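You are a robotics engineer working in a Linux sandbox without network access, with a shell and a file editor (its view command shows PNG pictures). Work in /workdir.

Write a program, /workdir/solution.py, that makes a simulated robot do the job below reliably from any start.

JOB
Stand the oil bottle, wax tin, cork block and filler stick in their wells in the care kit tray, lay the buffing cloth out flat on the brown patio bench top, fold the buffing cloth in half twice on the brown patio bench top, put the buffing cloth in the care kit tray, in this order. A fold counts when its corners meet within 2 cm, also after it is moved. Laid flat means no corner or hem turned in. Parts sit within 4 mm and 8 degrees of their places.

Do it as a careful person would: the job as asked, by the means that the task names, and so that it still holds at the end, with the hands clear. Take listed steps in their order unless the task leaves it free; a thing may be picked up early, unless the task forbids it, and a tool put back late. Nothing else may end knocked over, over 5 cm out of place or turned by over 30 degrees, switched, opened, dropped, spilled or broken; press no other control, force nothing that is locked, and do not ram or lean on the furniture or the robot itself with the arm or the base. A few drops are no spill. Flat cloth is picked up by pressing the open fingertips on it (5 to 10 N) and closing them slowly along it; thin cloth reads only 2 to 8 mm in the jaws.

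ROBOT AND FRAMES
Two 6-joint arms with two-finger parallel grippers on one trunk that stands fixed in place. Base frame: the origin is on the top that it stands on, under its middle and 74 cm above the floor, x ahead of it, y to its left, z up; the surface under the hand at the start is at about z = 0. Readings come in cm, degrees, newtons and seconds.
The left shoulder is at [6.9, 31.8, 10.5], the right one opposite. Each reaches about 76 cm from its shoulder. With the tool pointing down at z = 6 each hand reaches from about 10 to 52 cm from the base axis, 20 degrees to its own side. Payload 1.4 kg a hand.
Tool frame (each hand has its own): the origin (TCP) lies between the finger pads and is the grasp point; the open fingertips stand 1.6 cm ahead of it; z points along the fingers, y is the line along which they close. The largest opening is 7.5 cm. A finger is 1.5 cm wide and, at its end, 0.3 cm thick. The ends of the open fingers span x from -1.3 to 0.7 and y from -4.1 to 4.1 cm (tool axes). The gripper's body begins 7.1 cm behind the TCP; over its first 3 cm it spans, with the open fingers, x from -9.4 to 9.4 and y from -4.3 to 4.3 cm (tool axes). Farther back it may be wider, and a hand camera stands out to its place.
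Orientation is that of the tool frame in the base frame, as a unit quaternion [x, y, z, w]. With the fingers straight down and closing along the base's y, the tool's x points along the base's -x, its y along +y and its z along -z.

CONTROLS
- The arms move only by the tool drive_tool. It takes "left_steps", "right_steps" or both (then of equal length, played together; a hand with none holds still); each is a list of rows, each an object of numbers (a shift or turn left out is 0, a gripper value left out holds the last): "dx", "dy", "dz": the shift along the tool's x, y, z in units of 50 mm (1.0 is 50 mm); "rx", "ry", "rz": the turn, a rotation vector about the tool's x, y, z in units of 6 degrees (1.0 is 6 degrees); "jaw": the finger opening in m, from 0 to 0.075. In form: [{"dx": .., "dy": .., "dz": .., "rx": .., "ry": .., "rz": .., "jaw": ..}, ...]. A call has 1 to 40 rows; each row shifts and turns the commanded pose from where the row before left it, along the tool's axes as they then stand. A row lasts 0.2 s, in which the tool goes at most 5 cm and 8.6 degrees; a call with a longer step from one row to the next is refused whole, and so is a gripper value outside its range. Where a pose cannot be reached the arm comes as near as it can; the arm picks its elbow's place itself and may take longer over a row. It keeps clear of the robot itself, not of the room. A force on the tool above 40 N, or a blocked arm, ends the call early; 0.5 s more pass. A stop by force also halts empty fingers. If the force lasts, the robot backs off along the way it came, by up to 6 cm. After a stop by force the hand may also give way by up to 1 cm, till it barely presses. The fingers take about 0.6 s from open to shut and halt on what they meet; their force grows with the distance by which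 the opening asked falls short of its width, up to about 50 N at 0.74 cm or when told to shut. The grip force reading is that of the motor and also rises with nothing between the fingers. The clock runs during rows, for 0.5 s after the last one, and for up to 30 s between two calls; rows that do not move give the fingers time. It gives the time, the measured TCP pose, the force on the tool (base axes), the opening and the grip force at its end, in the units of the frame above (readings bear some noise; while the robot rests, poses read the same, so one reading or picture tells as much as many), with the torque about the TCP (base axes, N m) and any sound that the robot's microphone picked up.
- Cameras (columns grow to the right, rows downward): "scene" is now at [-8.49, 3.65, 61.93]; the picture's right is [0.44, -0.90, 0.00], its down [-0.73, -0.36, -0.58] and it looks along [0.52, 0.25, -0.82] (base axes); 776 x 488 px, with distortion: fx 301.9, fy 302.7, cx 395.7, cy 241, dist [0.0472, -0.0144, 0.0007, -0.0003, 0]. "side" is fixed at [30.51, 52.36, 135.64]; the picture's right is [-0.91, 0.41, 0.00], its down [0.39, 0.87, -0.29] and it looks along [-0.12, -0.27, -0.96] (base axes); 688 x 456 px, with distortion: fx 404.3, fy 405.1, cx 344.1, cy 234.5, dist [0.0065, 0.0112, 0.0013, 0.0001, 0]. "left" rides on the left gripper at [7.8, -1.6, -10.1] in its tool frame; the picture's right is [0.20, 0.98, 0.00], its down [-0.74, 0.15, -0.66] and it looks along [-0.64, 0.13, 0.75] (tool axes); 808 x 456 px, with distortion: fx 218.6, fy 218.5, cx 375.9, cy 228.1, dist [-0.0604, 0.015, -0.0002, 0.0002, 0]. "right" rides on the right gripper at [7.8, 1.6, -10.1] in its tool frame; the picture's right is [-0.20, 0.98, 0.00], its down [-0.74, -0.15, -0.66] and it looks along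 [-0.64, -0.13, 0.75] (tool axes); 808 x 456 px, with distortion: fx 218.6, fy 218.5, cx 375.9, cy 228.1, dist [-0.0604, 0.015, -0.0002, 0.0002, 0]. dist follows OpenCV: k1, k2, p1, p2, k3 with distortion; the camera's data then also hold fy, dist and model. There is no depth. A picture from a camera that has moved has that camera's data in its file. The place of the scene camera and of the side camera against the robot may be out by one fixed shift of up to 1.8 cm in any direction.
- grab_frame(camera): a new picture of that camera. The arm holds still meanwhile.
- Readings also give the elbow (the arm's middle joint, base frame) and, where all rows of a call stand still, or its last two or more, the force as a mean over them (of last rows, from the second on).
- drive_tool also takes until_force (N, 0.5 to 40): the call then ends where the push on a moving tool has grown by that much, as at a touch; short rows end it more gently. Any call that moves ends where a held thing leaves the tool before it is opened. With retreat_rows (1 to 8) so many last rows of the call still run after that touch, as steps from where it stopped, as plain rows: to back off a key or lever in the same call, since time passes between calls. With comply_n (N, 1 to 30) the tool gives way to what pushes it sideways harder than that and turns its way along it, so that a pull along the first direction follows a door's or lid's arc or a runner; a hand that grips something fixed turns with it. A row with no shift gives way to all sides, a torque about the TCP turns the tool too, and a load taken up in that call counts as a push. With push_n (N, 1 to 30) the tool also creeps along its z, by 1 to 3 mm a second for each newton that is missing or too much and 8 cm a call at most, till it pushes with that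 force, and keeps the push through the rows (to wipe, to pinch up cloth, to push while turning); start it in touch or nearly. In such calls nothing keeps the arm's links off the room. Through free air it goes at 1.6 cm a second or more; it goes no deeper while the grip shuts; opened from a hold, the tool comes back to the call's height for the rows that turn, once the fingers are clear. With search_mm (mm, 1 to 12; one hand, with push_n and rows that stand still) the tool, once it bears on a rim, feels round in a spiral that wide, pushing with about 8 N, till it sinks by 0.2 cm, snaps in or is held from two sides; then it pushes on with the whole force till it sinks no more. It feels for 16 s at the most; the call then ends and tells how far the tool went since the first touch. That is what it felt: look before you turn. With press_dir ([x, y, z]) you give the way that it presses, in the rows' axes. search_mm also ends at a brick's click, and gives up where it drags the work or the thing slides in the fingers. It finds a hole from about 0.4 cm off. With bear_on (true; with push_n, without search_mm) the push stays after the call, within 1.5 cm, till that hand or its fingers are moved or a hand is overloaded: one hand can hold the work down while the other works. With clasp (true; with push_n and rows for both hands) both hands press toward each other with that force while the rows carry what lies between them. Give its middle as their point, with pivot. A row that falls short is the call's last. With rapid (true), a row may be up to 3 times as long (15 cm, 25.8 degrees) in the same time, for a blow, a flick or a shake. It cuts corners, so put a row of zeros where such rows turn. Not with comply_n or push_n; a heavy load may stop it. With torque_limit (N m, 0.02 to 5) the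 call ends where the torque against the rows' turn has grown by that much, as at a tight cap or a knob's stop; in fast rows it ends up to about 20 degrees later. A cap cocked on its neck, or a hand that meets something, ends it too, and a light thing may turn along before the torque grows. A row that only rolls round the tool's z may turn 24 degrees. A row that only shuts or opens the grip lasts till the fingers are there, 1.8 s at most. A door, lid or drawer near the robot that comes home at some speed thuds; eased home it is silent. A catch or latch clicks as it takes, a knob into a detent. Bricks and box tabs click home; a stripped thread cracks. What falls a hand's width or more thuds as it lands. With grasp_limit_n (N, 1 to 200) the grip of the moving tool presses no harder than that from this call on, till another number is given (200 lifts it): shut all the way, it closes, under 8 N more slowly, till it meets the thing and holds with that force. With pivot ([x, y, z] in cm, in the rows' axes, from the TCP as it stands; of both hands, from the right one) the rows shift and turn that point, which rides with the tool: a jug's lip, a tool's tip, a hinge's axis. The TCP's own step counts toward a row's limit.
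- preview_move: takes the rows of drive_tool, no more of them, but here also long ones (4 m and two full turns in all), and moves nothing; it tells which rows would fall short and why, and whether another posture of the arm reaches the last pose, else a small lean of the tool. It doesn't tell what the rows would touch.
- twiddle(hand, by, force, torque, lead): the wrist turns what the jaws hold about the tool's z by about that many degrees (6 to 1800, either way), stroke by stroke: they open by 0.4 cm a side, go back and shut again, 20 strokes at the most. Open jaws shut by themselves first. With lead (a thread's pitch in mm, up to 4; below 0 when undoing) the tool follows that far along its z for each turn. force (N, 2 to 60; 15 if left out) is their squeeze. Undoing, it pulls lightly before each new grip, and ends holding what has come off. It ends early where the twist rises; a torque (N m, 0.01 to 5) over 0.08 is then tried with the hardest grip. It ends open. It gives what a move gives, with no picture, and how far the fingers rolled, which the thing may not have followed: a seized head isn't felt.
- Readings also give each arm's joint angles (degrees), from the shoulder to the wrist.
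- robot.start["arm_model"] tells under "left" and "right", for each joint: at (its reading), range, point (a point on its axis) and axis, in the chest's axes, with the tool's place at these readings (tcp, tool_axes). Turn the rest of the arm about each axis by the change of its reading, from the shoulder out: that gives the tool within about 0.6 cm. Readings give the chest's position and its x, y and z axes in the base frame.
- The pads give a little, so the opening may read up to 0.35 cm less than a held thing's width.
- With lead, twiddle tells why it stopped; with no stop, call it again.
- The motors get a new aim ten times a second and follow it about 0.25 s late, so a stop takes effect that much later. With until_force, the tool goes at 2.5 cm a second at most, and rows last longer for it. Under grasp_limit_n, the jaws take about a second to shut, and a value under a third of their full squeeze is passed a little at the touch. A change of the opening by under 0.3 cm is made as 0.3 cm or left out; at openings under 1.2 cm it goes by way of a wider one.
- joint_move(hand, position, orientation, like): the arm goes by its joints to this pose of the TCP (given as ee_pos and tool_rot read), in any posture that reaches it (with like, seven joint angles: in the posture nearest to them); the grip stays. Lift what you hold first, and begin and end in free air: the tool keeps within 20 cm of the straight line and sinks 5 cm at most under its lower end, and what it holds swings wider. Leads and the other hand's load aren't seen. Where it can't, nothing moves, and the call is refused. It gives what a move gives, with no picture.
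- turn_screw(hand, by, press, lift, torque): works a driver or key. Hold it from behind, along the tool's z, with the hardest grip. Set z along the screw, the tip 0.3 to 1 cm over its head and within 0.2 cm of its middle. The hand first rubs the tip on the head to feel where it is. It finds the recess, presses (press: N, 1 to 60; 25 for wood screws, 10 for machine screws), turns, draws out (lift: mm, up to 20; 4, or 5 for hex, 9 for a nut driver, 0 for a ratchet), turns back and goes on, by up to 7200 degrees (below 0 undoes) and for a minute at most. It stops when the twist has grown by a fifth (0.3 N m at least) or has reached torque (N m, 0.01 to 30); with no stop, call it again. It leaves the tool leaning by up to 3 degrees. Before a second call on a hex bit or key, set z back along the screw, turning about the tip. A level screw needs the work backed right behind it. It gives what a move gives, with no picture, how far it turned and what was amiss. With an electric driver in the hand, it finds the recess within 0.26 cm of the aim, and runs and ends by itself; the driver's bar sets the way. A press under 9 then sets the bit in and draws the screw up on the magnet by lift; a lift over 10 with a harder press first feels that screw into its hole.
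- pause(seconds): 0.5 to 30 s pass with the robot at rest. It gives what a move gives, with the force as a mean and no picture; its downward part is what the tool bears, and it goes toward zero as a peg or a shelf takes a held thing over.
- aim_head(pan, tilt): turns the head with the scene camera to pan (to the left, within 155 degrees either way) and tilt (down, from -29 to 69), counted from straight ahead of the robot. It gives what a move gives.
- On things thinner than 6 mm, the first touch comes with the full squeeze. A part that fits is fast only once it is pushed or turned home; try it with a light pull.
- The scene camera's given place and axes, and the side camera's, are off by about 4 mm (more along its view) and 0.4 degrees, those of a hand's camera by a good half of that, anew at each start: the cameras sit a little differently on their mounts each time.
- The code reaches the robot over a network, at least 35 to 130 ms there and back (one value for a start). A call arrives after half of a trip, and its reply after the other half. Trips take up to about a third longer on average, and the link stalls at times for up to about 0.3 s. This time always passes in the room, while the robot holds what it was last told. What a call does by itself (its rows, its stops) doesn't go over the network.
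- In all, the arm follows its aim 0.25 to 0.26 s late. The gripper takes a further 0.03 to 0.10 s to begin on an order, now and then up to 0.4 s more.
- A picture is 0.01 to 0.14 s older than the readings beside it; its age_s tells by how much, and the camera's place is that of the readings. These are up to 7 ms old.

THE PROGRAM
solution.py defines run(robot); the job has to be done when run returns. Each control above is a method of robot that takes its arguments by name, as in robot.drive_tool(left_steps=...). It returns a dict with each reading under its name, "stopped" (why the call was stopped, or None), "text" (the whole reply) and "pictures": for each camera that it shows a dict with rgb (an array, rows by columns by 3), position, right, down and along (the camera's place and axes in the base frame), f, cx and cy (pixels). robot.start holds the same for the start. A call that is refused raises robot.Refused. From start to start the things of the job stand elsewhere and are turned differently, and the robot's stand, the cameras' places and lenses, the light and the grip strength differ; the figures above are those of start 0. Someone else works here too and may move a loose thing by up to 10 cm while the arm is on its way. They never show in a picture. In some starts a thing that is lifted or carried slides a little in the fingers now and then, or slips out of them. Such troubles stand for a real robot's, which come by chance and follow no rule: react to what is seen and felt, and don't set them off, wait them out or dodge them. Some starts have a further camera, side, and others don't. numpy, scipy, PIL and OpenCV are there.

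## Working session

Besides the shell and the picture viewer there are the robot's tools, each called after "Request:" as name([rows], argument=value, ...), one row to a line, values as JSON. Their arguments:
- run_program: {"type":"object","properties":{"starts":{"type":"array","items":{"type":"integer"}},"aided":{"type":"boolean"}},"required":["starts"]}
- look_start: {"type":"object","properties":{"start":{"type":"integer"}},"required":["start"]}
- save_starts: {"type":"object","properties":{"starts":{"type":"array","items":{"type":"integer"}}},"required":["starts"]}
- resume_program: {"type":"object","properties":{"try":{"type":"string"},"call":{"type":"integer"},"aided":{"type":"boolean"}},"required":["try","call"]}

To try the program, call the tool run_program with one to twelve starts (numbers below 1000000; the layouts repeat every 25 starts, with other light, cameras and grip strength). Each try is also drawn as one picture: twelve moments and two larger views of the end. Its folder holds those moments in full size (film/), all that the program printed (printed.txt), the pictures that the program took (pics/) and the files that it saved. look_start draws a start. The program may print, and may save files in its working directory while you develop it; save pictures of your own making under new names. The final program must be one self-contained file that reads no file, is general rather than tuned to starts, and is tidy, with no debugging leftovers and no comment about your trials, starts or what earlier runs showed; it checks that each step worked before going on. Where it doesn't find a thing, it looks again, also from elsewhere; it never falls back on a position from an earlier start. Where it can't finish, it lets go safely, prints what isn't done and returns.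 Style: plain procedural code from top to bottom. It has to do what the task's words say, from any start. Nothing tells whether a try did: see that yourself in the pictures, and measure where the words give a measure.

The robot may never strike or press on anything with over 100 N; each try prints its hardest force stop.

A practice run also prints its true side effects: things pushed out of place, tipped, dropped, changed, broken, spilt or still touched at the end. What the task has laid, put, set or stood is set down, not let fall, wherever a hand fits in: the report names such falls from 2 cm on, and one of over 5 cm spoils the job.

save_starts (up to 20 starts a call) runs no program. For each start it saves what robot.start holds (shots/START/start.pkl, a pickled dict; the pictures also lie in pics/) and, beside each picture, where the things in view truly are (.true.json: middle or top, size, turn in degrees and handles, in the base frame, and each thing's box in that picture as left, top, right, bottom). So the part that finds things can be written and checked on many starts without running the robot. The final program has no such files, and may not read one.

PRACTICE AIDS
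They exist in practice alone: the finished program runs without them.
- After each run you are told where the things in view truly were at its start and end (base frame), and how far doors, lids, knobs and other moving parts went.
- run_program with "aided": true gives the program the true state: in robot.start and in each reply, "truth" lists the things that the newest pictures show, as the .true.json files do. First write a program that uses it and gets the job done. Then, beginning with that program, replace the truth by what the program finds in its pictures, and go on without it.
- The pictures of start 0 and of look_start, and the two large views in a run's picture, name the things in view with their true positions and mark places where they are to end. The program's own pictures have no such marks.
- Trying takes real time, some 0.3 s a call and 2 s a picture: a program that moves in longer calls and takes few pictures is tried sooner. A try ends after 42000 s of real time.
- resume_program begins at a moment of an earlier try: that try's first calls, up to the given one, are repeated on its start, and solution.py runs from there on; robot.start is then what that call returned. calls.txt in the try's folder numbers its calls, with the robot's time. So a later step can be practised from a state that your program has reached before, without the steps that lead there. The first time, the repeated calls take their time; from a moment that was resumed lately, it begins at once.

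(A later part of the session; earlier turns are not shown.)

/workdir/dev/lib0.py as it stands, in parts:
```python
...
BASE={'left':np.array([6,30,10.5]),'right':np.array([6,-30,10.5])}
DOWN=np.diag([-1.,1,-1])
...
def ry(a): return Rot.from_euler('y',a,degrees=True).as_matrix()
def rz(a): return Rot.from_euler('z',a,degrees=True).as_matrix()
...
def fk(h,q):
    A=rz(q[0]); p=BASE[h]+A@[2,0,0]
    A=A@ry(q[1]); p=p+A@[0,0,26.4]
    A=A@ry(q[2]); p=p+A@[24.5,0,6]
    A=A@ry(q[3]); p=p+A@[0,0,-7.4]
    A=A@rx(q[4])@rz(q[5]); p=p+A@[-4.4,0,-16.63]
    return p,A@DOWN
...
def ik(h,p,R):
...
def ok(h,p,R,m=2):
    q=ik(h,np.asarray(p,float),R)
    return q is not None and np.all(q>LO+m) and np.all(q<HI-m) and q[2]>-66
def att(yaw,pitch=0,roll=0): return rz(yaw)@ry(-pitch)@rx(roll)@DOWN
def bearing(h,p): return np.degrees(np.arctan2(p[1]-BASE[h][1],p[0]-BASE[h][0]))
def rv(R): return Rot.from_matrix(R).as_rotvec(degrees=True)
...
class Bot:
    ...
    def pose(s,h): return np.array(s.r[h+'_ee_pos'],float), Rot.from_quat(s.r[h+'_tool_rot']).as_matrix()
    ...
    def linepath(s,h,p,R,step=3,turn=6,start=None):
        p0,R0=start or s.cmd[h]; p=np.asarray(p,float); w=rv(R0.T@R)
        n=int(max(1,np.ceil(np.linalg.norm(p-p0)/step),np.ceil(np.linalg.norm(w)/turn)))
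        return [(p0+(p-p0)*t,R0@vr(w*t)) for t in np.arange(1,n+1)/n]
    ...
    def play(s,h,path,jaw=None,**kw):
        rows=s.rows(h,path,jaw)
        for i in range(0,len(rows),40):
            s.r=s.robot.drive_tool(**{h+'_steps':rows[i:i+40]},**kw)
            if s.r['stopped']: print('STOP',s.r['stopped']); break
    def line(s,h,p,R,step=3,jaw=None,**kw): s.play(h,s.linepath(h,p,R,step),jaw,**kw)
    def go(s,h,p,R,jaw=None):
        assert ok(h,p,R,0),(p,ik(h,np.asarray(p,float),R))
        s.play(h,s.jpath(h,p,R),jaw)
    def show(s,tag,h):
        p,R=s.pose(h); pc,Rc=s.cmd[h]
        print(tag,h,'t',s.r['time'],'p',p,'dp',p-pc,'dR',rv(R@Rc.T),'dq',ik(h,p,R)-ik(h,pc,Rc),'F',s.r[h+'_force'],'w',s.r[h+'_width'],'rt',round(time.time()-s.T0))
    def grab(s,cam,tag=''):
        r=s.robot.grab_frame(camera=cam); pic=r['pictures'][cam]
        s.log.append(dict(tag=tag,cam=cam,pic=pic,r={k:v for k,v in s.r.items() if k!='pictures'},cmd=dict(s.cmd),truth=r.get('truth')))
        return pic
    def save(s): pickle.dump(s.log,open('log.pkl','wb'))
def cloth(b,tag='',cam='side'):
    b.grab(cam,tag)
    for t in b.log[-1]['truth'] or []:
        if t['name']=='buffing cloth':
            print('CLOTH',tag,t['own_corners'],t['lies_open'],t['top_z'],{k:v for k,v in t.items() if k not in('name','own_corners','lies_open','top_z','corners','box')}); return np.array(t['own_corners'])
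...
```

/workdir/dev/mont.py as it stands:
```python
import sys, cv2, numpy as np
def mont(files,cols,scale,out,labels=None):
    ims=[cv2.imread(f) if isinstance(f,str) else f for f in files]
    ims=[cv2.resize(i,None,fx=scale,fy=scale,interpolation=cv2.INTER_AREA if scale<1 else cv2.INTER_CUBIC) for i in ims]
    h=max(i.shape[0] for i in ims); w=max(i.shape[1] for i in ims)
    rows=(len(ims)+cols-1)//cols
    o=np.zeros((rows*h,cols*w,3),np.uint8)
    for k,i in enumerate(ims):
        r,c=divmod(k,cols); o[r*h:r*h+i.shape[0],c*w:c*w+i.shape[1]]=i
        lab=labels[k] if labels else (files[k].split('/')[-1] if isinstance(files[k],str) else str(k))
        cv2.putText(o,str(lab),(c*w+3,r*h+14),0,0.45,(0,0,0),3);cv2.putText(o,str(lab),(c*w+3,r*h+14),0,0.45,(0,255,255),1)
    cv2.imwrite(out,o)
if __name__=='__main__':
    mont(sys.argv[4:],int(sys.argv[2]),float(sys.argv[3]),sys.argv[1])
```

View /workdir/dev/m1.png

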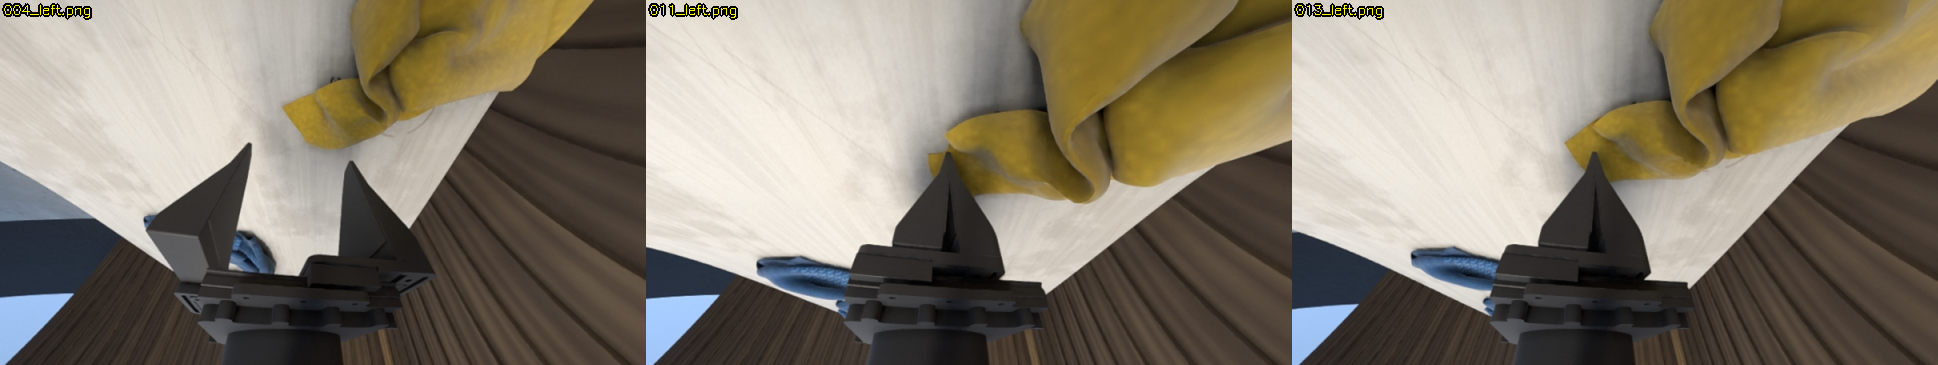

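```bash
cd /workdir; cat >> dev/lib0.py <<'E'
def pinch(b,h,xy,R,w=4.0,push=7,z0=0.0,n=6,pics=False):
    tip=np.array([xy[0],xy[1],z0]); p=tip-R@[-.3,0,1.6]
    b.go(h,p+[0,0,5],R,jaw=w); b.line(h,p+[0,0,0.5],R,step=1.5); b.show('near',h)
    d=[float(v) for v in R.T@[0,0,-1]]
    b.r=b.robot.drive_tool(**{h+'_steps':[{}]*5},push_n=push,press_dir=d); b.show('press',h); print('T',b.r[h+'_wrist_torque'])
    if pics: b.grab(h)
    js=np.linspace(w,0,n+1)[1:]
    for part in ([js[:n//2],js[n//2:]] if pics else [js]):
        b.r=b.robot.drive_tool(**{h+'_steps':[{'jaw':float(j)/100,'dx':1e-3*(-1)**k} for k,j in enumerate(part)]+[{}]*2},push_n=push,press_dir=d); b.show('pinch',h); print('T',b.r[h+'_wrist_torque'],b.r[h+'_gripper_force'])
        if pics: b.grab(h)
    b.cmd[h]=(b.pose(h)[0]-[0,0,1.5],R)
def jm(b,h,p,R):
    b.r=b.robot.joint_move(hand=h,position=[float(v) for v in p],orientation=[float(v) for v in Rot.from_matrix(R).as_quat()]); b.cmd[h]=(np.array(p,float),R)
E
cat > solution.py <<'E'
import sys; sys.path.insert(0,'/workdir/dev')
from lib0 import *
def run(robot):
    b=Bot(robot); h='left'
    print(robot.preview_move(left_steps=[{'dx':-1},{'dx':-8}])['text'])
    b.go(h,(25,45,20),att(40,25))
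    C=cloth(b,'start')
    c=C[0][:2]+[-3,0.5]
    R=att(bearing(h,c),0)
    pinch(b,h,c,R,4.5,pics=True,n=10)
    print(robot.preview_move(left_steps=[{}])['text'])
    b.line(h,(*c,8),R,step=2); b.show('lift',h); b.grab(h); cloth(b,'lift')
    jm(b,h,(*c,10),R); b.show('jm',h)
    b.go(h,(24,66,48),att(63,65)); b.show('high',h); b.grab(h); cloth(b,'high'); b.grab('scene')
    b.go('right',(30,-55,15),att(-45,10))
    b.go(h,(45,3,48),att(-35,65)); b.show('high',h); b.r=robot.aim_head(pan=-10,tilt=48); b.grab('scene'); cloth(b,'high')
    b.go(h,(25,-28,42),att(-72,70)); b.show('high',h); b.grab('scene'); cloth(b,'high')
    b.line(h,(45,-8,4),att(-45,30),step=2); b.show('laid',h); b.grab('scene'); cloth(b,'laid')
    b.save()
E
```

```text
(no output)
```

Request:
run_program(starts=[21], aided=true)

```text
start 21: the program crashed; ended at 15 s after 16 calls; force stops 0; side effects: ck cloth is still touched; picture: runs/007_start21/film.png
truly, at the start (base frame, cm): worktop oil bottle middle [52.4, 38.5, 5.2], turned -26.0 degrees; wax tin middle [58.3, 8.0, 1.9], turned -71.0 degrees; cork block middle [56.2, 18.0, 1.9], turned 177.0 degrees; filler stick middle [44.3, 40.6, 3.4], turned -152.0 degrees; buffing cloth middle [3.2, 60.0, 2.0], its own corners [[16.9, 63.7, 0.3], [3.6, 64.4, 0.1], [-10.0, 63.0, -1.0], [-1.7, 50.4, 0.1]], 24% lying open; brown patio bench top top [27.0, -15.0, 0.0], turned -90.0 degrees; care kit tray top [28.6, 17.0, 0.6], turned -90.0 degrees; care kit tray middle [32.5, 17.0, 1.8], turned 90.0 degrees
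truly, at the end (base frame, cm): worktop oil bottle middle [52.4, 38.5, 5.2], turned -26.0 degrees; wax tin middle [58.3, 8.0, 1.9], turned -71.0 degrees; cork block middle [56.2, 18.0, 1.9], turned 177.0 degrees; filler stick middle [44.3, 40.6, 3.4], turned -152.0 degrees; buffing cloth middle [3.8, 59.9, 2.2], its own corners [[16.4, 67.0, 9.5], [4.3, 64.5, 0.1], [-10.0, 63.0, -1.0], [-1.7, 50.4, 0.1]], 24% lying open; brown patio bench top top [27.0, -15.0, 0.0], turned -90.0 degrees; care kit tray top [28.6, 17.0, 0.6], turned -90.0 degrees
left hand would fall short: row 2 (row 2: joint 4 at its end (1 is at the shoulder); short by 39.1 cm and 0.0 degrees; no clear posture reaches the last pose from here)
CLOTH start [[16.9, 63.7, 0.3], [3.6, 64.4, 0.1], [-10.0, 63.0, -1.0], [-1.7, 50.4, 0.1]] 0.24 6.4 {'centre': [3.2, 60.0, 2.0]}
near left t 6.0 p [13.76 63.71  3.03] dp [-0.07 -0.2   0.93] dR [0.2  0.3  0.42] dq [-0.06 -1.14 -0.48  1.5   0.34  0.48] F [0.6, 0.3, 2.1] w 4.48 rt 7
press left t 7.6 p [13.83 64.08  2.4 ] dp [-0.    0.17  0.3 ] dR [0.91 0.14 0.42] dq [-0.04 -0.64  0.12 -0.34  0.35  0.45] F [0.4, 1.3, 7.7] w 4.48 rt 12
T [-0.08, 0.11, 0.06]
pinch left t 11.2 p [13.44 64.17  2.32] dp [-0.39  0.26  0.22] dR [1.27 1.16 0.09] dq [ 0.05 -0.7   0.4  -0.68  1.42  0.03] F [0.2, 3.4, 9.5] w 2.09 rt 24
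T [-0.04, 0.09, 0.09] 1.4
pinch left t 12.7 p [13.51 64.15  2.43] dp [-0.32  0.24  0.33] dR [1.36 1.23 0.09] dq [-0.09 -0.85  0.35 -0.55  1.51  0.17] F [0.2, 0.3, 3.7] w 1.29 rt 30
T [0.07, 0.03, -0.01] 9.1
every row is in reach
lift left t 14.3 p [13.79 64.26  8.08] dp [-0.11  0.06  0.08] dR [ 0.65  1.39 -0.07] dq [-0.47 -0.25  0.14 -0.2   1.51  0.4 ] F [-1.3, 0.8, -2.1] w 1.25 rt 36
CLOTH lift [[16.6, 66.5, 7.7], [4.3, 64.5, 0.1], [-10.0, 63.0, -1.0], [-1.7, 50.4, 0.1]] 0.24 7.7 {'centre': [3.7, 59.9, 2.0]}
jm left t 15.3 p [13.79 64.3   9.53] dp [-0.11  0.1  -0.47] dR [0.34 0.86 0.09] dq [-0.19  0.04  0.99 -1.17  0.91  0.28] F [-1.0, -4.1, -1.9] w 1.25 rt 40
Traceback (most recent call last):
  File "solution.py", line 14, in run
    b.go(h,(24,66,48),att(63,65)); b.show('high',h); b.grab(h); cloth(b,'high'); b.grab('scene')
    ~~~~^^^^^^^^^^^^^^^^^^^^^^^^^
  File "/workdir/dev/lib0.py", line 70, in go
    assert ok(h,p,R,0),(p,ik(h,np.asarray(p,float),R))
           ~~^^^^^^^^^
AssertionError: ((24, 66, 48), None)
```

```bash
cd /workdir/dev; cat > t4.py <<'E'
from lib0 import *
for roll in (0,90):
  print('roll',roll)
  for pit in (-20,0,15,30,45,60,75,90):
    s='pitch %3d: '%pit
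    for z in (2,6,12,20,30,35,40,45,50):
        R=ry(-pit)@rz(roll)@DOWN
        rs=[r for r in np.arange(4,80,1.) if ok('left',np.array([6+r,30,z]),R,2)]
        s+=' z%d:'%z+('%2d-%2d'%(min(rs),max(rs)) if rs else '  -  ')
    print(s)
E
python3 t4.py; cd ..; python3 dev/mont.py dev/m1.png 2 0.9 $(ls runs/007_start21/pics/*_left.png | tail -4)
```

```text
roll 0
pitch -20:  z2: 4-34 z6: 4-30 z12:  -   z20:  -   z30:  -   z35:  -   z40:  -   z45:  -   z50:  -  
pitch   0:  z2: 4-46 z6: 4-44 z12: 7-38 z20:  -   z30:  -   z35:  -   z40:  -   z45:  -   z50:  -  
pitch  15:  z2: 4-52 z6: 4-51 z12: 6-48 z20:15-39 z30:  -   z35:  -   z40:  -   z45:  -   z50:  -  
pitch  30:  z2: 6-59 z6: 5-58 z12: 5-55 z20: 9-50 z30:29-30 z35:  -   z40:  -   z45:  -   z50:  -  
pitch  45:  z2:13-65 z6:11-64 z12: 9-62 z20: 9-57 z30:13-48 z35:20-41 z40:  -   z45:  -   z50:  -  
pitch  60:  z2:27-71 z6:18-70 z12:15-69 z20:13-65 z30:13-57 z35:13-52 z40:15-44 z45:  -   z50:  -  
pitch  75:  z2:34-75 z6:32-75 z12:21-74 z20:16-71 z30:15-65 z35:15-61 z40:15-56 z45:15-49 z50:18-36
pitch  90:  z2:52-77 z6:45-77 z12:34-77 z20:22-75 z30:17-71 z35:17-68 z40:17-64 z45:17-59 z50:17-52
roll 90
pitch -20:  z2: 4-37 z6: 4-32 z12:  -   z20:  -   z30:  -   z35:  -   z40:  -   z45:  -   z50:  -  
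pitch   0:  z2: 4-50 z6: 4-48 z12:11-42 z20:  -   z30:  -   z35:  -   z40:  -   z45:  -   z50:  -  
pitch  15:  z2: 4-57 z6: 5-55 z12: 9-53 z20:17-45 z30:  -   z35:  -   z40:  -   z45:  -   z50:  -  
pitch  30:  z2: 4-63 z6: 8-62 z12:10-60 z20:13-55 z30:24-43 z35:  -   z40:  -   z45:  -   z50:  -  
pitch  45:  z2: 6-69 z6:11-68 z12:13-66 z20:14-62 z30:17-54 z35:20-49 z40:30-37 z45:  -   z50:  -  
pitch  60:  z2: 8-73 z6:12-73 z12:15-72 z20:16-69 z30:17-63 z35:17-58 z40:19-52 z45:22-44 z50:  -  
pitch  75:  z2:10-76 z6:10-76 z12:16-75 z20:17-73 z30:17-69 z35:17-66 z40:18-61 z45:18-56 z50:19-48
pitch  90:  z2:11-76 z6:11-77 z12:41-77 z20:23-76 z30:17-73 z35:17-71 z40:17-67 z45:17-63 z50:17-58
```

View /workdir/dev/m1.png

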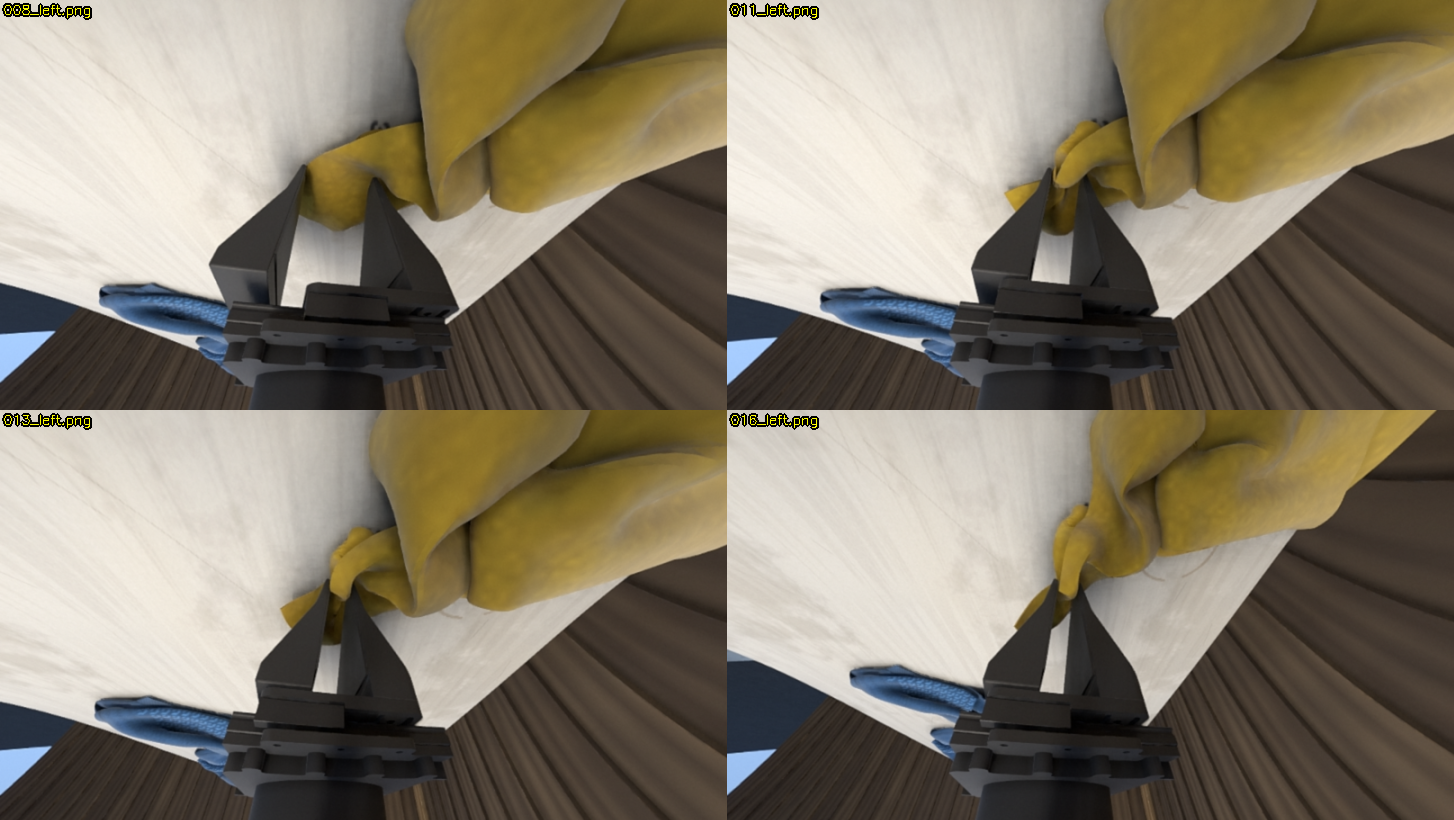

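```bash
cd /workdir; cat runs/007_start21/calls.txt | tr '\n' ';'; cat > solution.py <<'E'
import sys; sys.path.insert(0,'/workdir/dev')
from lib0 import *
def run(robot):
    b=Bot(robot); h='left'
    b.go(h,(22,62,46),att(63,80)); b.show('high',h); b.grab(h); cloth(b,'high'); b.grab('scene')
    b.go('right',(30,-55,15),att(-45,10))
    b.go(h,(45,3,46),att(-35,80)); b.show('high',h); b.r=robot.aim_head(pan=-10,tilt=48); b.grab('scene'); cloth(b,'high')
    b.go(h,(22,-30,40),att(-75,85)); b.show('high',h); b.grab('scene'); cloth(b,'high')
    b.go(h,(22,-30,30),att(-75,75)); b.show('high',h)
    b.line(h,(48,-5,5),att(-40,35),step=2); b.show('laid',h); b.grab('scene'); cloth(b,'laid')
    b.save()
E
```

```text
1 0.1 s preview_move;2 2.3 s drive_tool;3 2.4 s grab_frame;4 4.8 s drive_tool;5 6.0 s drive_tool;6 7.6 s drive_tool;7 7.7 s grab_frame;8 11.2 s drive_tool;9 11.3 s grab_frame;10 12.7 s drive_tool;11 12.8 s grab_frame;12 12.9 s preview_move;13 14.3 s drive_tool;14 14.4 s grab_frame;15 14.4 s grab_frame;16 15.3 s joint_move;
```

Request:
resume_program(try="007_start21", call=16, aided=true)

```text
start 21: the program ran to its end; ended at 39 s after 16 calls; force stops 0; side effects: none; picture: runs/008_start21/film.png
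truly, at the start (base frame, cm): worktop oil bottle middle [52.4, 38.5, 5.2], turned -26.0 degrees; wax tin middle [58.3, 8.0, 1.9], turned -71.0 degrees; cork block middle [56.2, 18.0, 1.9], turned 177.0 degrees; filler stick middle [44.3, 40.6, 3.4], turned -152.0 degrees; buffing cloth middle [3.2, 60.0, 2.0], its own corners [[16.9, 63.7, 0.3], [3.6, 64.4, 0.1], [-10.0, 63.0, -1.0], [-1.7, 50.4, 0.1]], 24% lying open; brown patio bench top top [27.0, -15.0, 0.0], turned -90.0 degrees; care kit tray top [28.6, 17.0, 0.6], turned -90.0 degrees; care kit tray middle [32.5, 17.0, 1.8], turned 90.0 degrees
truly, at the end (base frame, cm): worktop oil bottle middle [52.4, 38.5, 5.2], turned -26.0 degrees; wax tin middle [58.3, 8.0, 1.9], turned -71.0 degrees; cork block middle [56.2, 18.0, 1.9], turned 177.0 degrees; filler stick middle [44.3, 40.6, 3.4], turned -152.0 degrees; buffing cloth middle [44.0, 44.9, 1.0], its own corners [[48.1, 52.3, 1.0], [49.3, 42.4, 0.1], [47.2, 48.6, -9.9], [42.8, 44.6, 0.3]], 13% lying open; brown patio bench top top [27.0, -15.0, 0.0], turned -90.0 degrees; care kit tray top [28.6, 17.0, 0.6], turned -90.0 degrees; care kit tray middle [32.5, 17.0, 1.8], turned 90.0 degrees; care kit carton middle [4.5, -61.0, 5.5], turned 96.0 degrees
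high left t 18.8 p [21.08 62.59 45.22] dp [-0.92  0.59 -0.78] dR [-2.59  1.33  1.12] dq [ 2.16  1.78 -2.4   3.54 -0.99 -0.31] F [-0.4, -0.6, -4.9] w 1.25 rt 9
CLOTH high [[21.6, 69.7, 44.5], [22.7, 65.4, 11.8], [17.9, 61.9, 0.1], [19.1, 62.8, 17.9]] 0.09 45.5 {'centre': [18.9, 63.4, 23.0]}
high left t 27.0 p [44.03  3.39 46.43] dp [-0.97  0.39  0.43] dR [-0.18  0.97 -0.68] dq [ 0.08 -0.45 -1.76  2.89 -0.87  0.55] F [-4.6, 3.4, -8.0] w 1.44 rt 28
CLOTH high [[48.1, 52.3, 1.0], [49.3, 42.4, 0.1], [47.2, 48.6, -9.9], [42.8, 44.6, 0.3]] 0.13 7.8 {'centre': [44.0, 44.9, 1.0]}
high left t 32.1 p [ 21.48 -29.19  41.22] dp [-0.52  0.81  1.22] dR [ 0.19  0.07 -0.28] dq [-0.27  2.48 -8.61  6.33 -0.01  0.02] F [-0.3, -0.9, 1.6] w 1.44 rt 32
CLOTH high [[48.1, 52.3, 1.0], [49.3, 42.4, 0.1], [47.2, 48.6, -9.9], [42.8, 44.6, 0.3]] 0.13 7.8 {'centre': [44.0, 44.9, 1.0]}
high left t 33.7 p [ 21.67 -30.42  28.86] dp [-0.33 -0.42 -1.14] dR [ 2.7   0.4  -0.39] dq [-0.45  2.66 -4.01  4.06  0.14 -0.27] F [1.9, -10.0, 5.2] w 1.44 rt 34
laid left t 38.9 p [47.79 -5.32  6.82] dp [-0.21 -0.32  1.82] dR [-1.39 -1.21  0.1 ] dq [-0.37 -2.13  0.18  0.12  0.04  0.54] F [-7.8, 4.7, -1.7] w 1.44 rt 37
CLOTH laid [[48.1, 52.3, 1.0], [49.3, 42.4, 0.1], [47.2, 48.6, -9.9], [42.8, 44.6, 0.3]] 0.13 7.8 {'centre': [44.0, 44.9, 1.0]}
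```

```bash
cd /workdir; ls runs/008_start21/pics/*.png | tr '\n' ' '; python3 dev/mont.py dev/m1.png 3 0.85 $(ls runs/008_start21/pics/*.png | grep -v 000_ | head -5); tail -16 runs/008_start21/calls.txt | tr '\n' ';'
```

```text
runs/008_start21/pics/022_left.png runs/008_start21/pics/023_side.png runs/008_start21/pics/024_scene.png runs/008_start21/pics/029_scene.png runs/008_start21/pics/030_side.png runs/008_start21/pics/032_scene.png runs/008_start21/pics/033_side.png runs/008_start21/pics/037_scene.png runs/008_start21/pics/038_side.png 17 18.8 s drive_tool;18 18.9 s grab_frame;19 19.0 s grab_frame;20 19.1 s grab_frame;21 21.5 s drive_tool;22 27.0 s drive_tool;23 28.4 s aim_head;24 28.5 s grab_frame;25 28.6 s grab_frame;26 32.1 s drive_tool;27 32.2 s grab_frame;28 32.3 s grab_frame;29 33.7 s drive_tool;30 38.9 s drive_tool;31 39.0 s grab_frame;32 39.1 s grab_frame;
```

View /workdir/dev/m1.png

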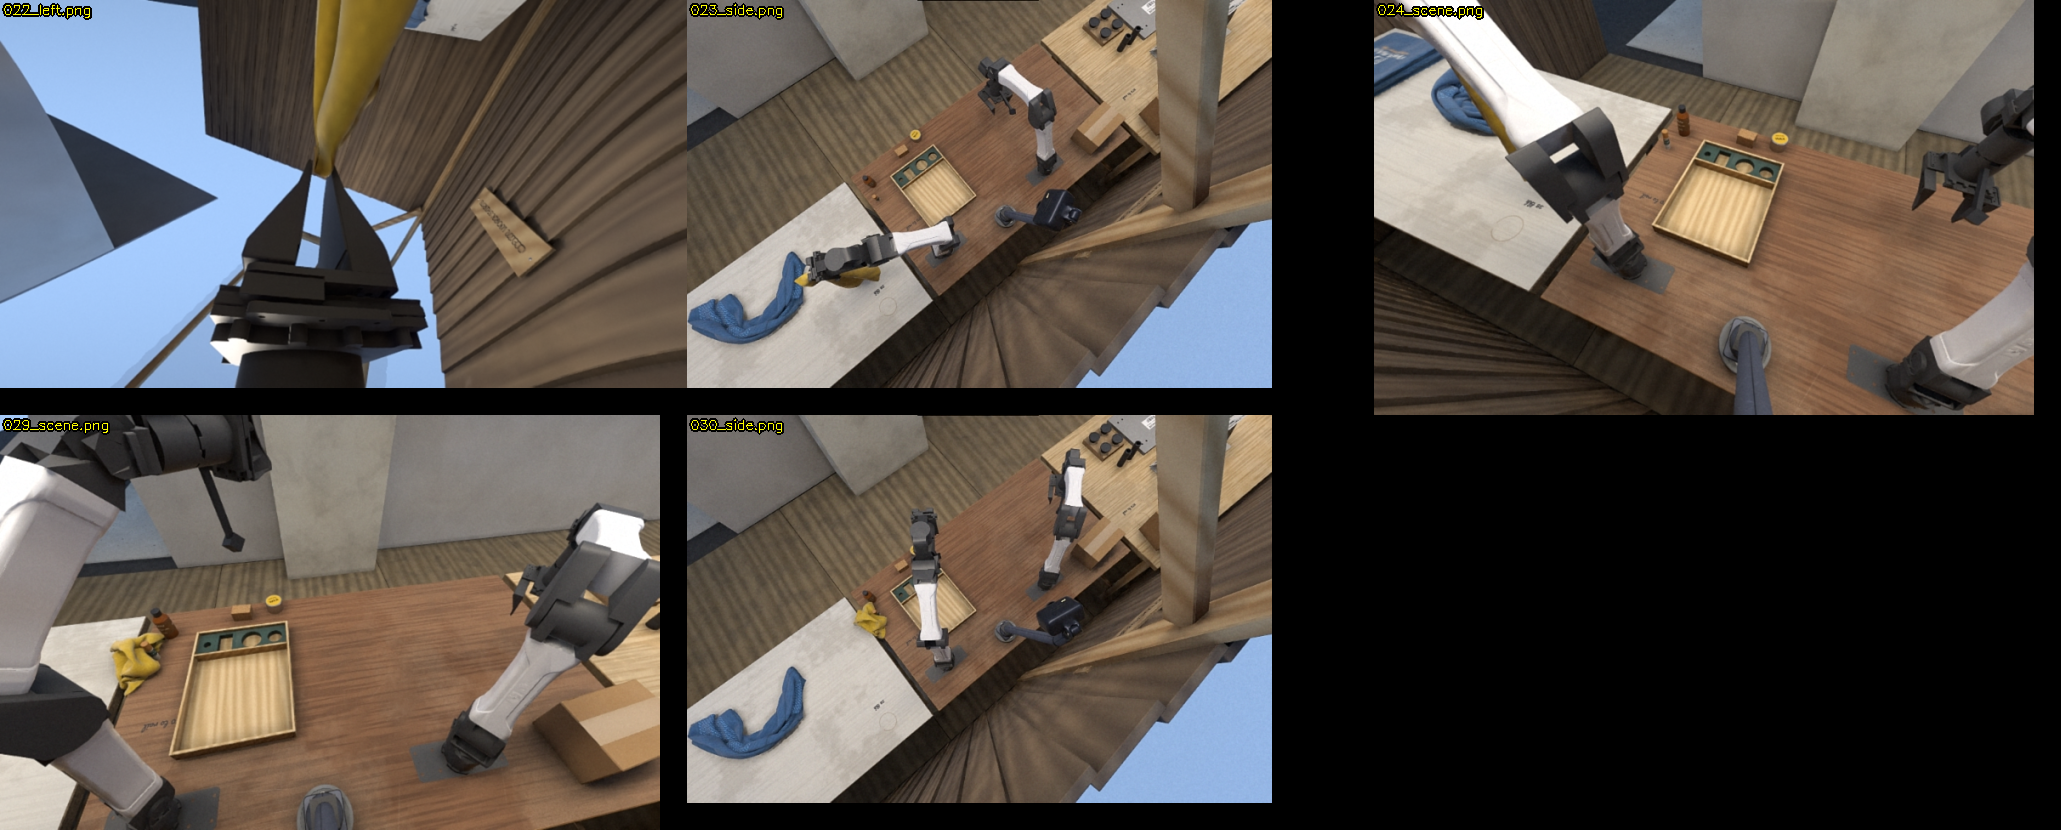

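```bash
cd /workdir; python3 - <<'E'
import pickle
L=pickle.load(open('runs/008_start21/log.pkl','rb'))
for l in L: print(l['tag'],l['r']['time'],l['r']['left_width'],l['r']['left_gripper_force'],l['r']['stopped'])
print(L[3]['r']['text'][:1500])
E
```

```text
 18.8 1.25 6.3 None
high 18.8 1.25 6.3 None
 18.8 1.25 6.3 None
 28.4 1.44 0.0 None
high 28.4 1.44 0.0 None
 32.1 1.44 0.0 None
high 32.1 1.44 0.0 None
 38.9 1.44 0.0 None
laid 38.9 1.44 0.0 None
time: 28.4
left_ee_pos: [44.07, 3.44, 46.58]
left_tool_rot: [0.23, 0.733, -0.198, 0.608]
left_force: [-3.4, 3.8, -5.9]
left_wrist_torque: [0.04, 0.11, -0.08]
left_width: 1.44
left_gripper_force: 0.0
left_joint angles: [34.6, 10.4, 0.0, 45.2, 44.9, 89.2, 0.4]
left_elbow: [11.59, 26.21, 36.49]
right_ee_pos: [29.96, -55.14, 14.62]
right_tool_rot: [0.386, 0.92, -0.031, 0.069]
right_force: [3.8, -4.2, 2.0]
right_wrist_torque: [-0.01, 0.06, -0.08]
right_width: 7.49
right_gripper_force: 0.0
right_joint angles: [-46.2, 18.7, 0.0, 77.1, 75.6, 90.1, -0.8]
right_elbow: [13.21, -37.5, 35.5]
chest position: [0.03, 0.01, 10.49]
chest axes: [[1.0, 0.0, 0.0], [0.0, 1.0, 0.0], [0.0, 0.0, 1.0]]
head pan, tilt: [-10.0, 48.0]
```

View /workdir/runs/008_start21/film.png

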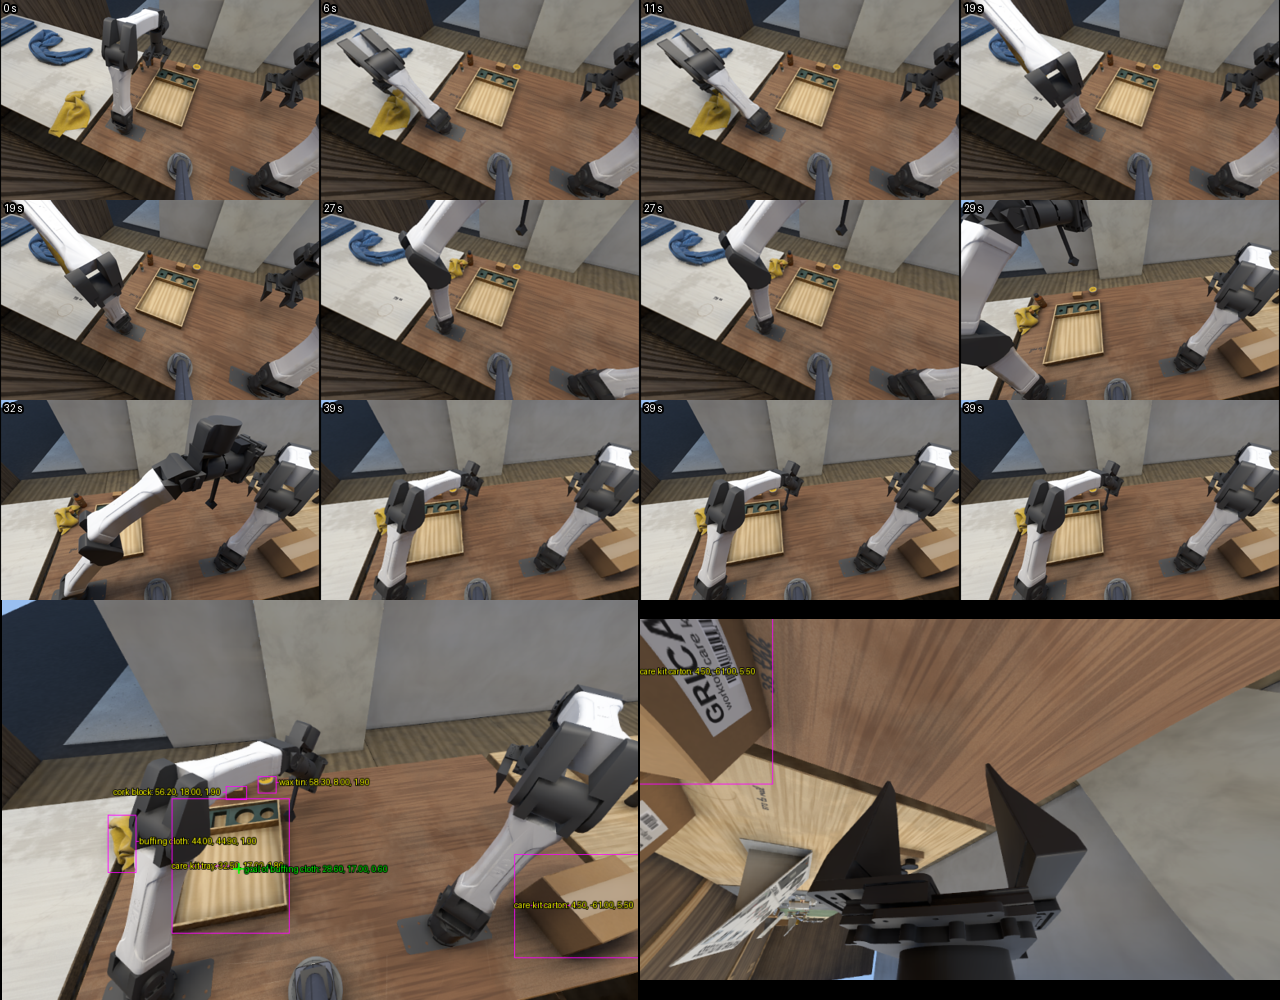

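```bash
cd /workdir/dev; cat > t5.py <<'E'
from lib0 import *
L=pickle.load(open('../runs/005_start1/log.pkl','rb'))
def jac(h,q):
    p,R=fk(h,q); J=np.zeros((6,6))
    for j in range(6):
        d=np.zeros(6); d[j]=.01; p2,R2=fk(h,q+d); J[:3,j]=(p2-p)/100/np.radians(.01); J[3:,j]=rv(R2@R.T)/.01
    return J
T=[];D=[];Q=[]
for l in L:
    h=l['cam']
    if h=='scene':continue
    r=l['r']; p=np.array(r[h+'_ee_pos']);R=Rot.from_quat(r[h+'_tool_rot']).as_matrix(); q=ik(h,p,R)
    tau=jac(h,q).T@np.r_[r[h+'_force'],r[h+'_wrist_torque']]; d=q-ik(h,*l['cmd'][h]); T.append(tau);D.append(d);Q.append(q); print(h,tau,d)
T=np.array(T)[:-2];D=np.array(D)[:-2]
for j in range(6):
    a=np.polyfit(T[:,j],D[:,j],1); print(j,a,np.std(np.polyval(a,T[:,j])-D[:,j]))
E
python3 t5.py
```

```text
left [-0.22 -0.98 -2.21 -1.39 -0.12 -0.02] [ 0.01  0.78 -0.64  0.84 -0.95  0.28]
left [ 0.39 -0.61 -0.51  0.03  0.19 -0.02] [ 0.22 -0.85 -1.01  1.26 -0.39  0.16]
left [ 0.24  1.35  2.28  1.84  0.08 -0.02] [ 0.21 -1.23  1.71 -2.07 -0.39  0.11]
left [ 0.05 -0.91 -2.21 -1.74 -0.14  0.1 ] [-0.19  2.06 -1.53  1.41 -0.17  0.56]
left [-0.08 -1.23 -2.31 -1.7  -0.07 -0.03] [ 0.13  1.02 -0.48  0.88 -0.35  0.39]
left [ 0.03 -0.68 -2.03 -1.68 -0.17  0.18] [-0.6   1.58 -0.8  -0.98 -0.28 -2.11]
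left [-0.02 -0.02 -1.24 -1.33  0.13 -0.14] [ 0.6   1.15 -0.05 -0.57 -0.23  1.93]
left [-0.55  0.73  1.66  1.29 -0.01 -0.3 ] [-0.55 -0.88 -0.07  1.03 -0.25 -2.33]
left [ 0.33  0.78  1.54  1.1  -0.15  0.26] [ 0.32 -0.93  0.32  0.41 -0.11  2.31]
left [ 0.22 -0.71 -1.62 -1.08  0.08 -0.13] [ 0.29  1.29 -0.83  1.17 -0.59 -2.22]
left [-0.01  0.07 -1.32 -1.32 -0.03  0.  ] [-0.37  1.39 -0.72 -0.56 -0.02 -0.19]
left [-0.36  0.84  1.88  1.08 -0.09 -0.1 ] [-0.53 -1.06  1.45  0.44 -0.11 -2.27]
left [-0.41  0.56  1.84  1.56 -0.1   0.25] [-0.65 -1.39  1.53  1.09  1.68  2.7 ]
left [-0.07  2.08  2.85  2.45 -0.1  -0.31] [ 0.34 -0.97  0.48 -0.95 -1.94 -2.97]
left [ 0.08  0.85  1.85  0.96 -0.06  0.06] [-0.28 -0.95  1.5  -1.4   0.38  0.66]
left [ 0.04  0.71  1.81  1.27 -0.05  0.03] [-0.42 -1.23  1.45 -1.54  0.39  0.27]
right [-0.05  0.62  0.37  0.01  0.01  0.02] [-0.13  0.98  1.71  0.54  1.07  0.09]
right [ 0.19  1.93  3.01  2.58  0.05 -0.02] [-0.24 -2.19  3.49  0.12  0.75  0.05]
0 [ 0.9  -0.07] 0.31780563734228495
1 [-1.    0.16] 0.7898341056895284
2 [0.47 0.08] 0.5673520746117633
3 [-0.26  0.05] 1.0559044533990574
4 [-0.49 -0.23] 0.7107459667062452
5 [ 6.95 -0.09] 1.278667776425022
```

```bash
cd /workdir; cat >> dev/lib0.py <<'E'
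def pinch(b,h,xy,R,w=4.5,push=7,z0=0.0,js=None,pics=False):
    tip=np.array([xy[0],xy[1],z0]); p=tip-R@[-.3,0,1.6]
    b.go(h,p+[0,0,5],R,jaw=w); b.line(h,p+[0,0,-0.3],R,step=1.8)
    d=[float(v) for v in R.T@[0,0,-1]]
    b.r=b.robot.drive_tool(**{h+'_steps':[{}]*4},push_n=push,press_dir=d); b.show('press',h)
    if pics: b.grab(h)
    js=js or [w*.77,w*.54,1.3,0]
    b.r=b.robot.drive_tool(**{h+'_steps':[{'jaw':float(j)/100} for j in js]},push_n=push,press_dir=d); b.show('pinch',h); print('grip',b.r[h+'_gripper_force'])
    if pics: b.grab(h)
    b.cmd[h]=(np.r_[p[:2],b.pose(h)[0][2]-1.5],R)
    b.line(h,p+[0,0,4],R,step=2); b.show('lift',h)
def pol(h,r,a,z): return BASE[h]*[1,1,0]+[r*np.cos(np.radians(a)),r*np.sin(np.radians(a)),z]
def auto(h,p,roll=0,lo=0):
    p=np.asarray(p,float)
    for pit in np.arange(lo,100,2.5):
        R=rz(bearing(h,p))@ry(-pit)@rz(roll)@DOWN
        if ok(h,p,R,5): return R
    raise Exception(('unreach',p))
def via(b,h,pts,step=2.5,roll=0):
    path=[];cur=b.cmd[h]
    for p in pts:
        R=auto(h,p,roll); path+=b.linepath(h,p,R,step,start=cur); cur=path[-1]
    b.play(h,path)
E
cat > solution.py <<'E'
import sys; sys.path.insert(0,'/workdir/dev')
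from lib0 import *
def run(robot):
    b=Bot(robot); h='left'
    b.go('right',(30,-55,15),att(-45,10))
    b.go(h,(25,45,20),att(40,25))
    C=cloth(b,'start')
    c=C[0][:2]+[-3,0.5]
    R=att(bearing(h,c),0)
    pinch(b,h,c,R,4.5)
    b.go(h,pol(h,30,75,52),att(75,85)); b.show('high',h); cloth(b,'high')
    b.go(h,pol(h,28,-50,54),att(-50,88)); b.show('high',h)
    b.r=robot.aim_head(pan=-15,tilt=45)
    b.go(h,(25,-8,50),att(-63,88)); b.show('high',h); b.grab('scene'); cloth(b,'high')
    b.go('right',(32,-36,16),rz(0)@ry(-30)@rz(100)@DOWN); b.grab('right')
    b.go('right',(30,-55,15),att(-45,10))
    b.go(h,(17,-5,44),att(-72,80))
    via(b,h,[(25,-9,34),(35,-15,22),(45,-21,10),(50,-24,4)]); b.show('laid',h); cloth(b,'laid')
    b.play(h,[b.cmd[h]],jaw=4)
    via(b,h,[(44,-18,16)]); b.go(h,(30,25,22),att(-10,25)); b.grab('scene'); cloth(b,'laid')
    b.go('right',(30,-24,20),att(15,20)); b.grab('right')
    b.save()
E
```

```text
(no output)
```

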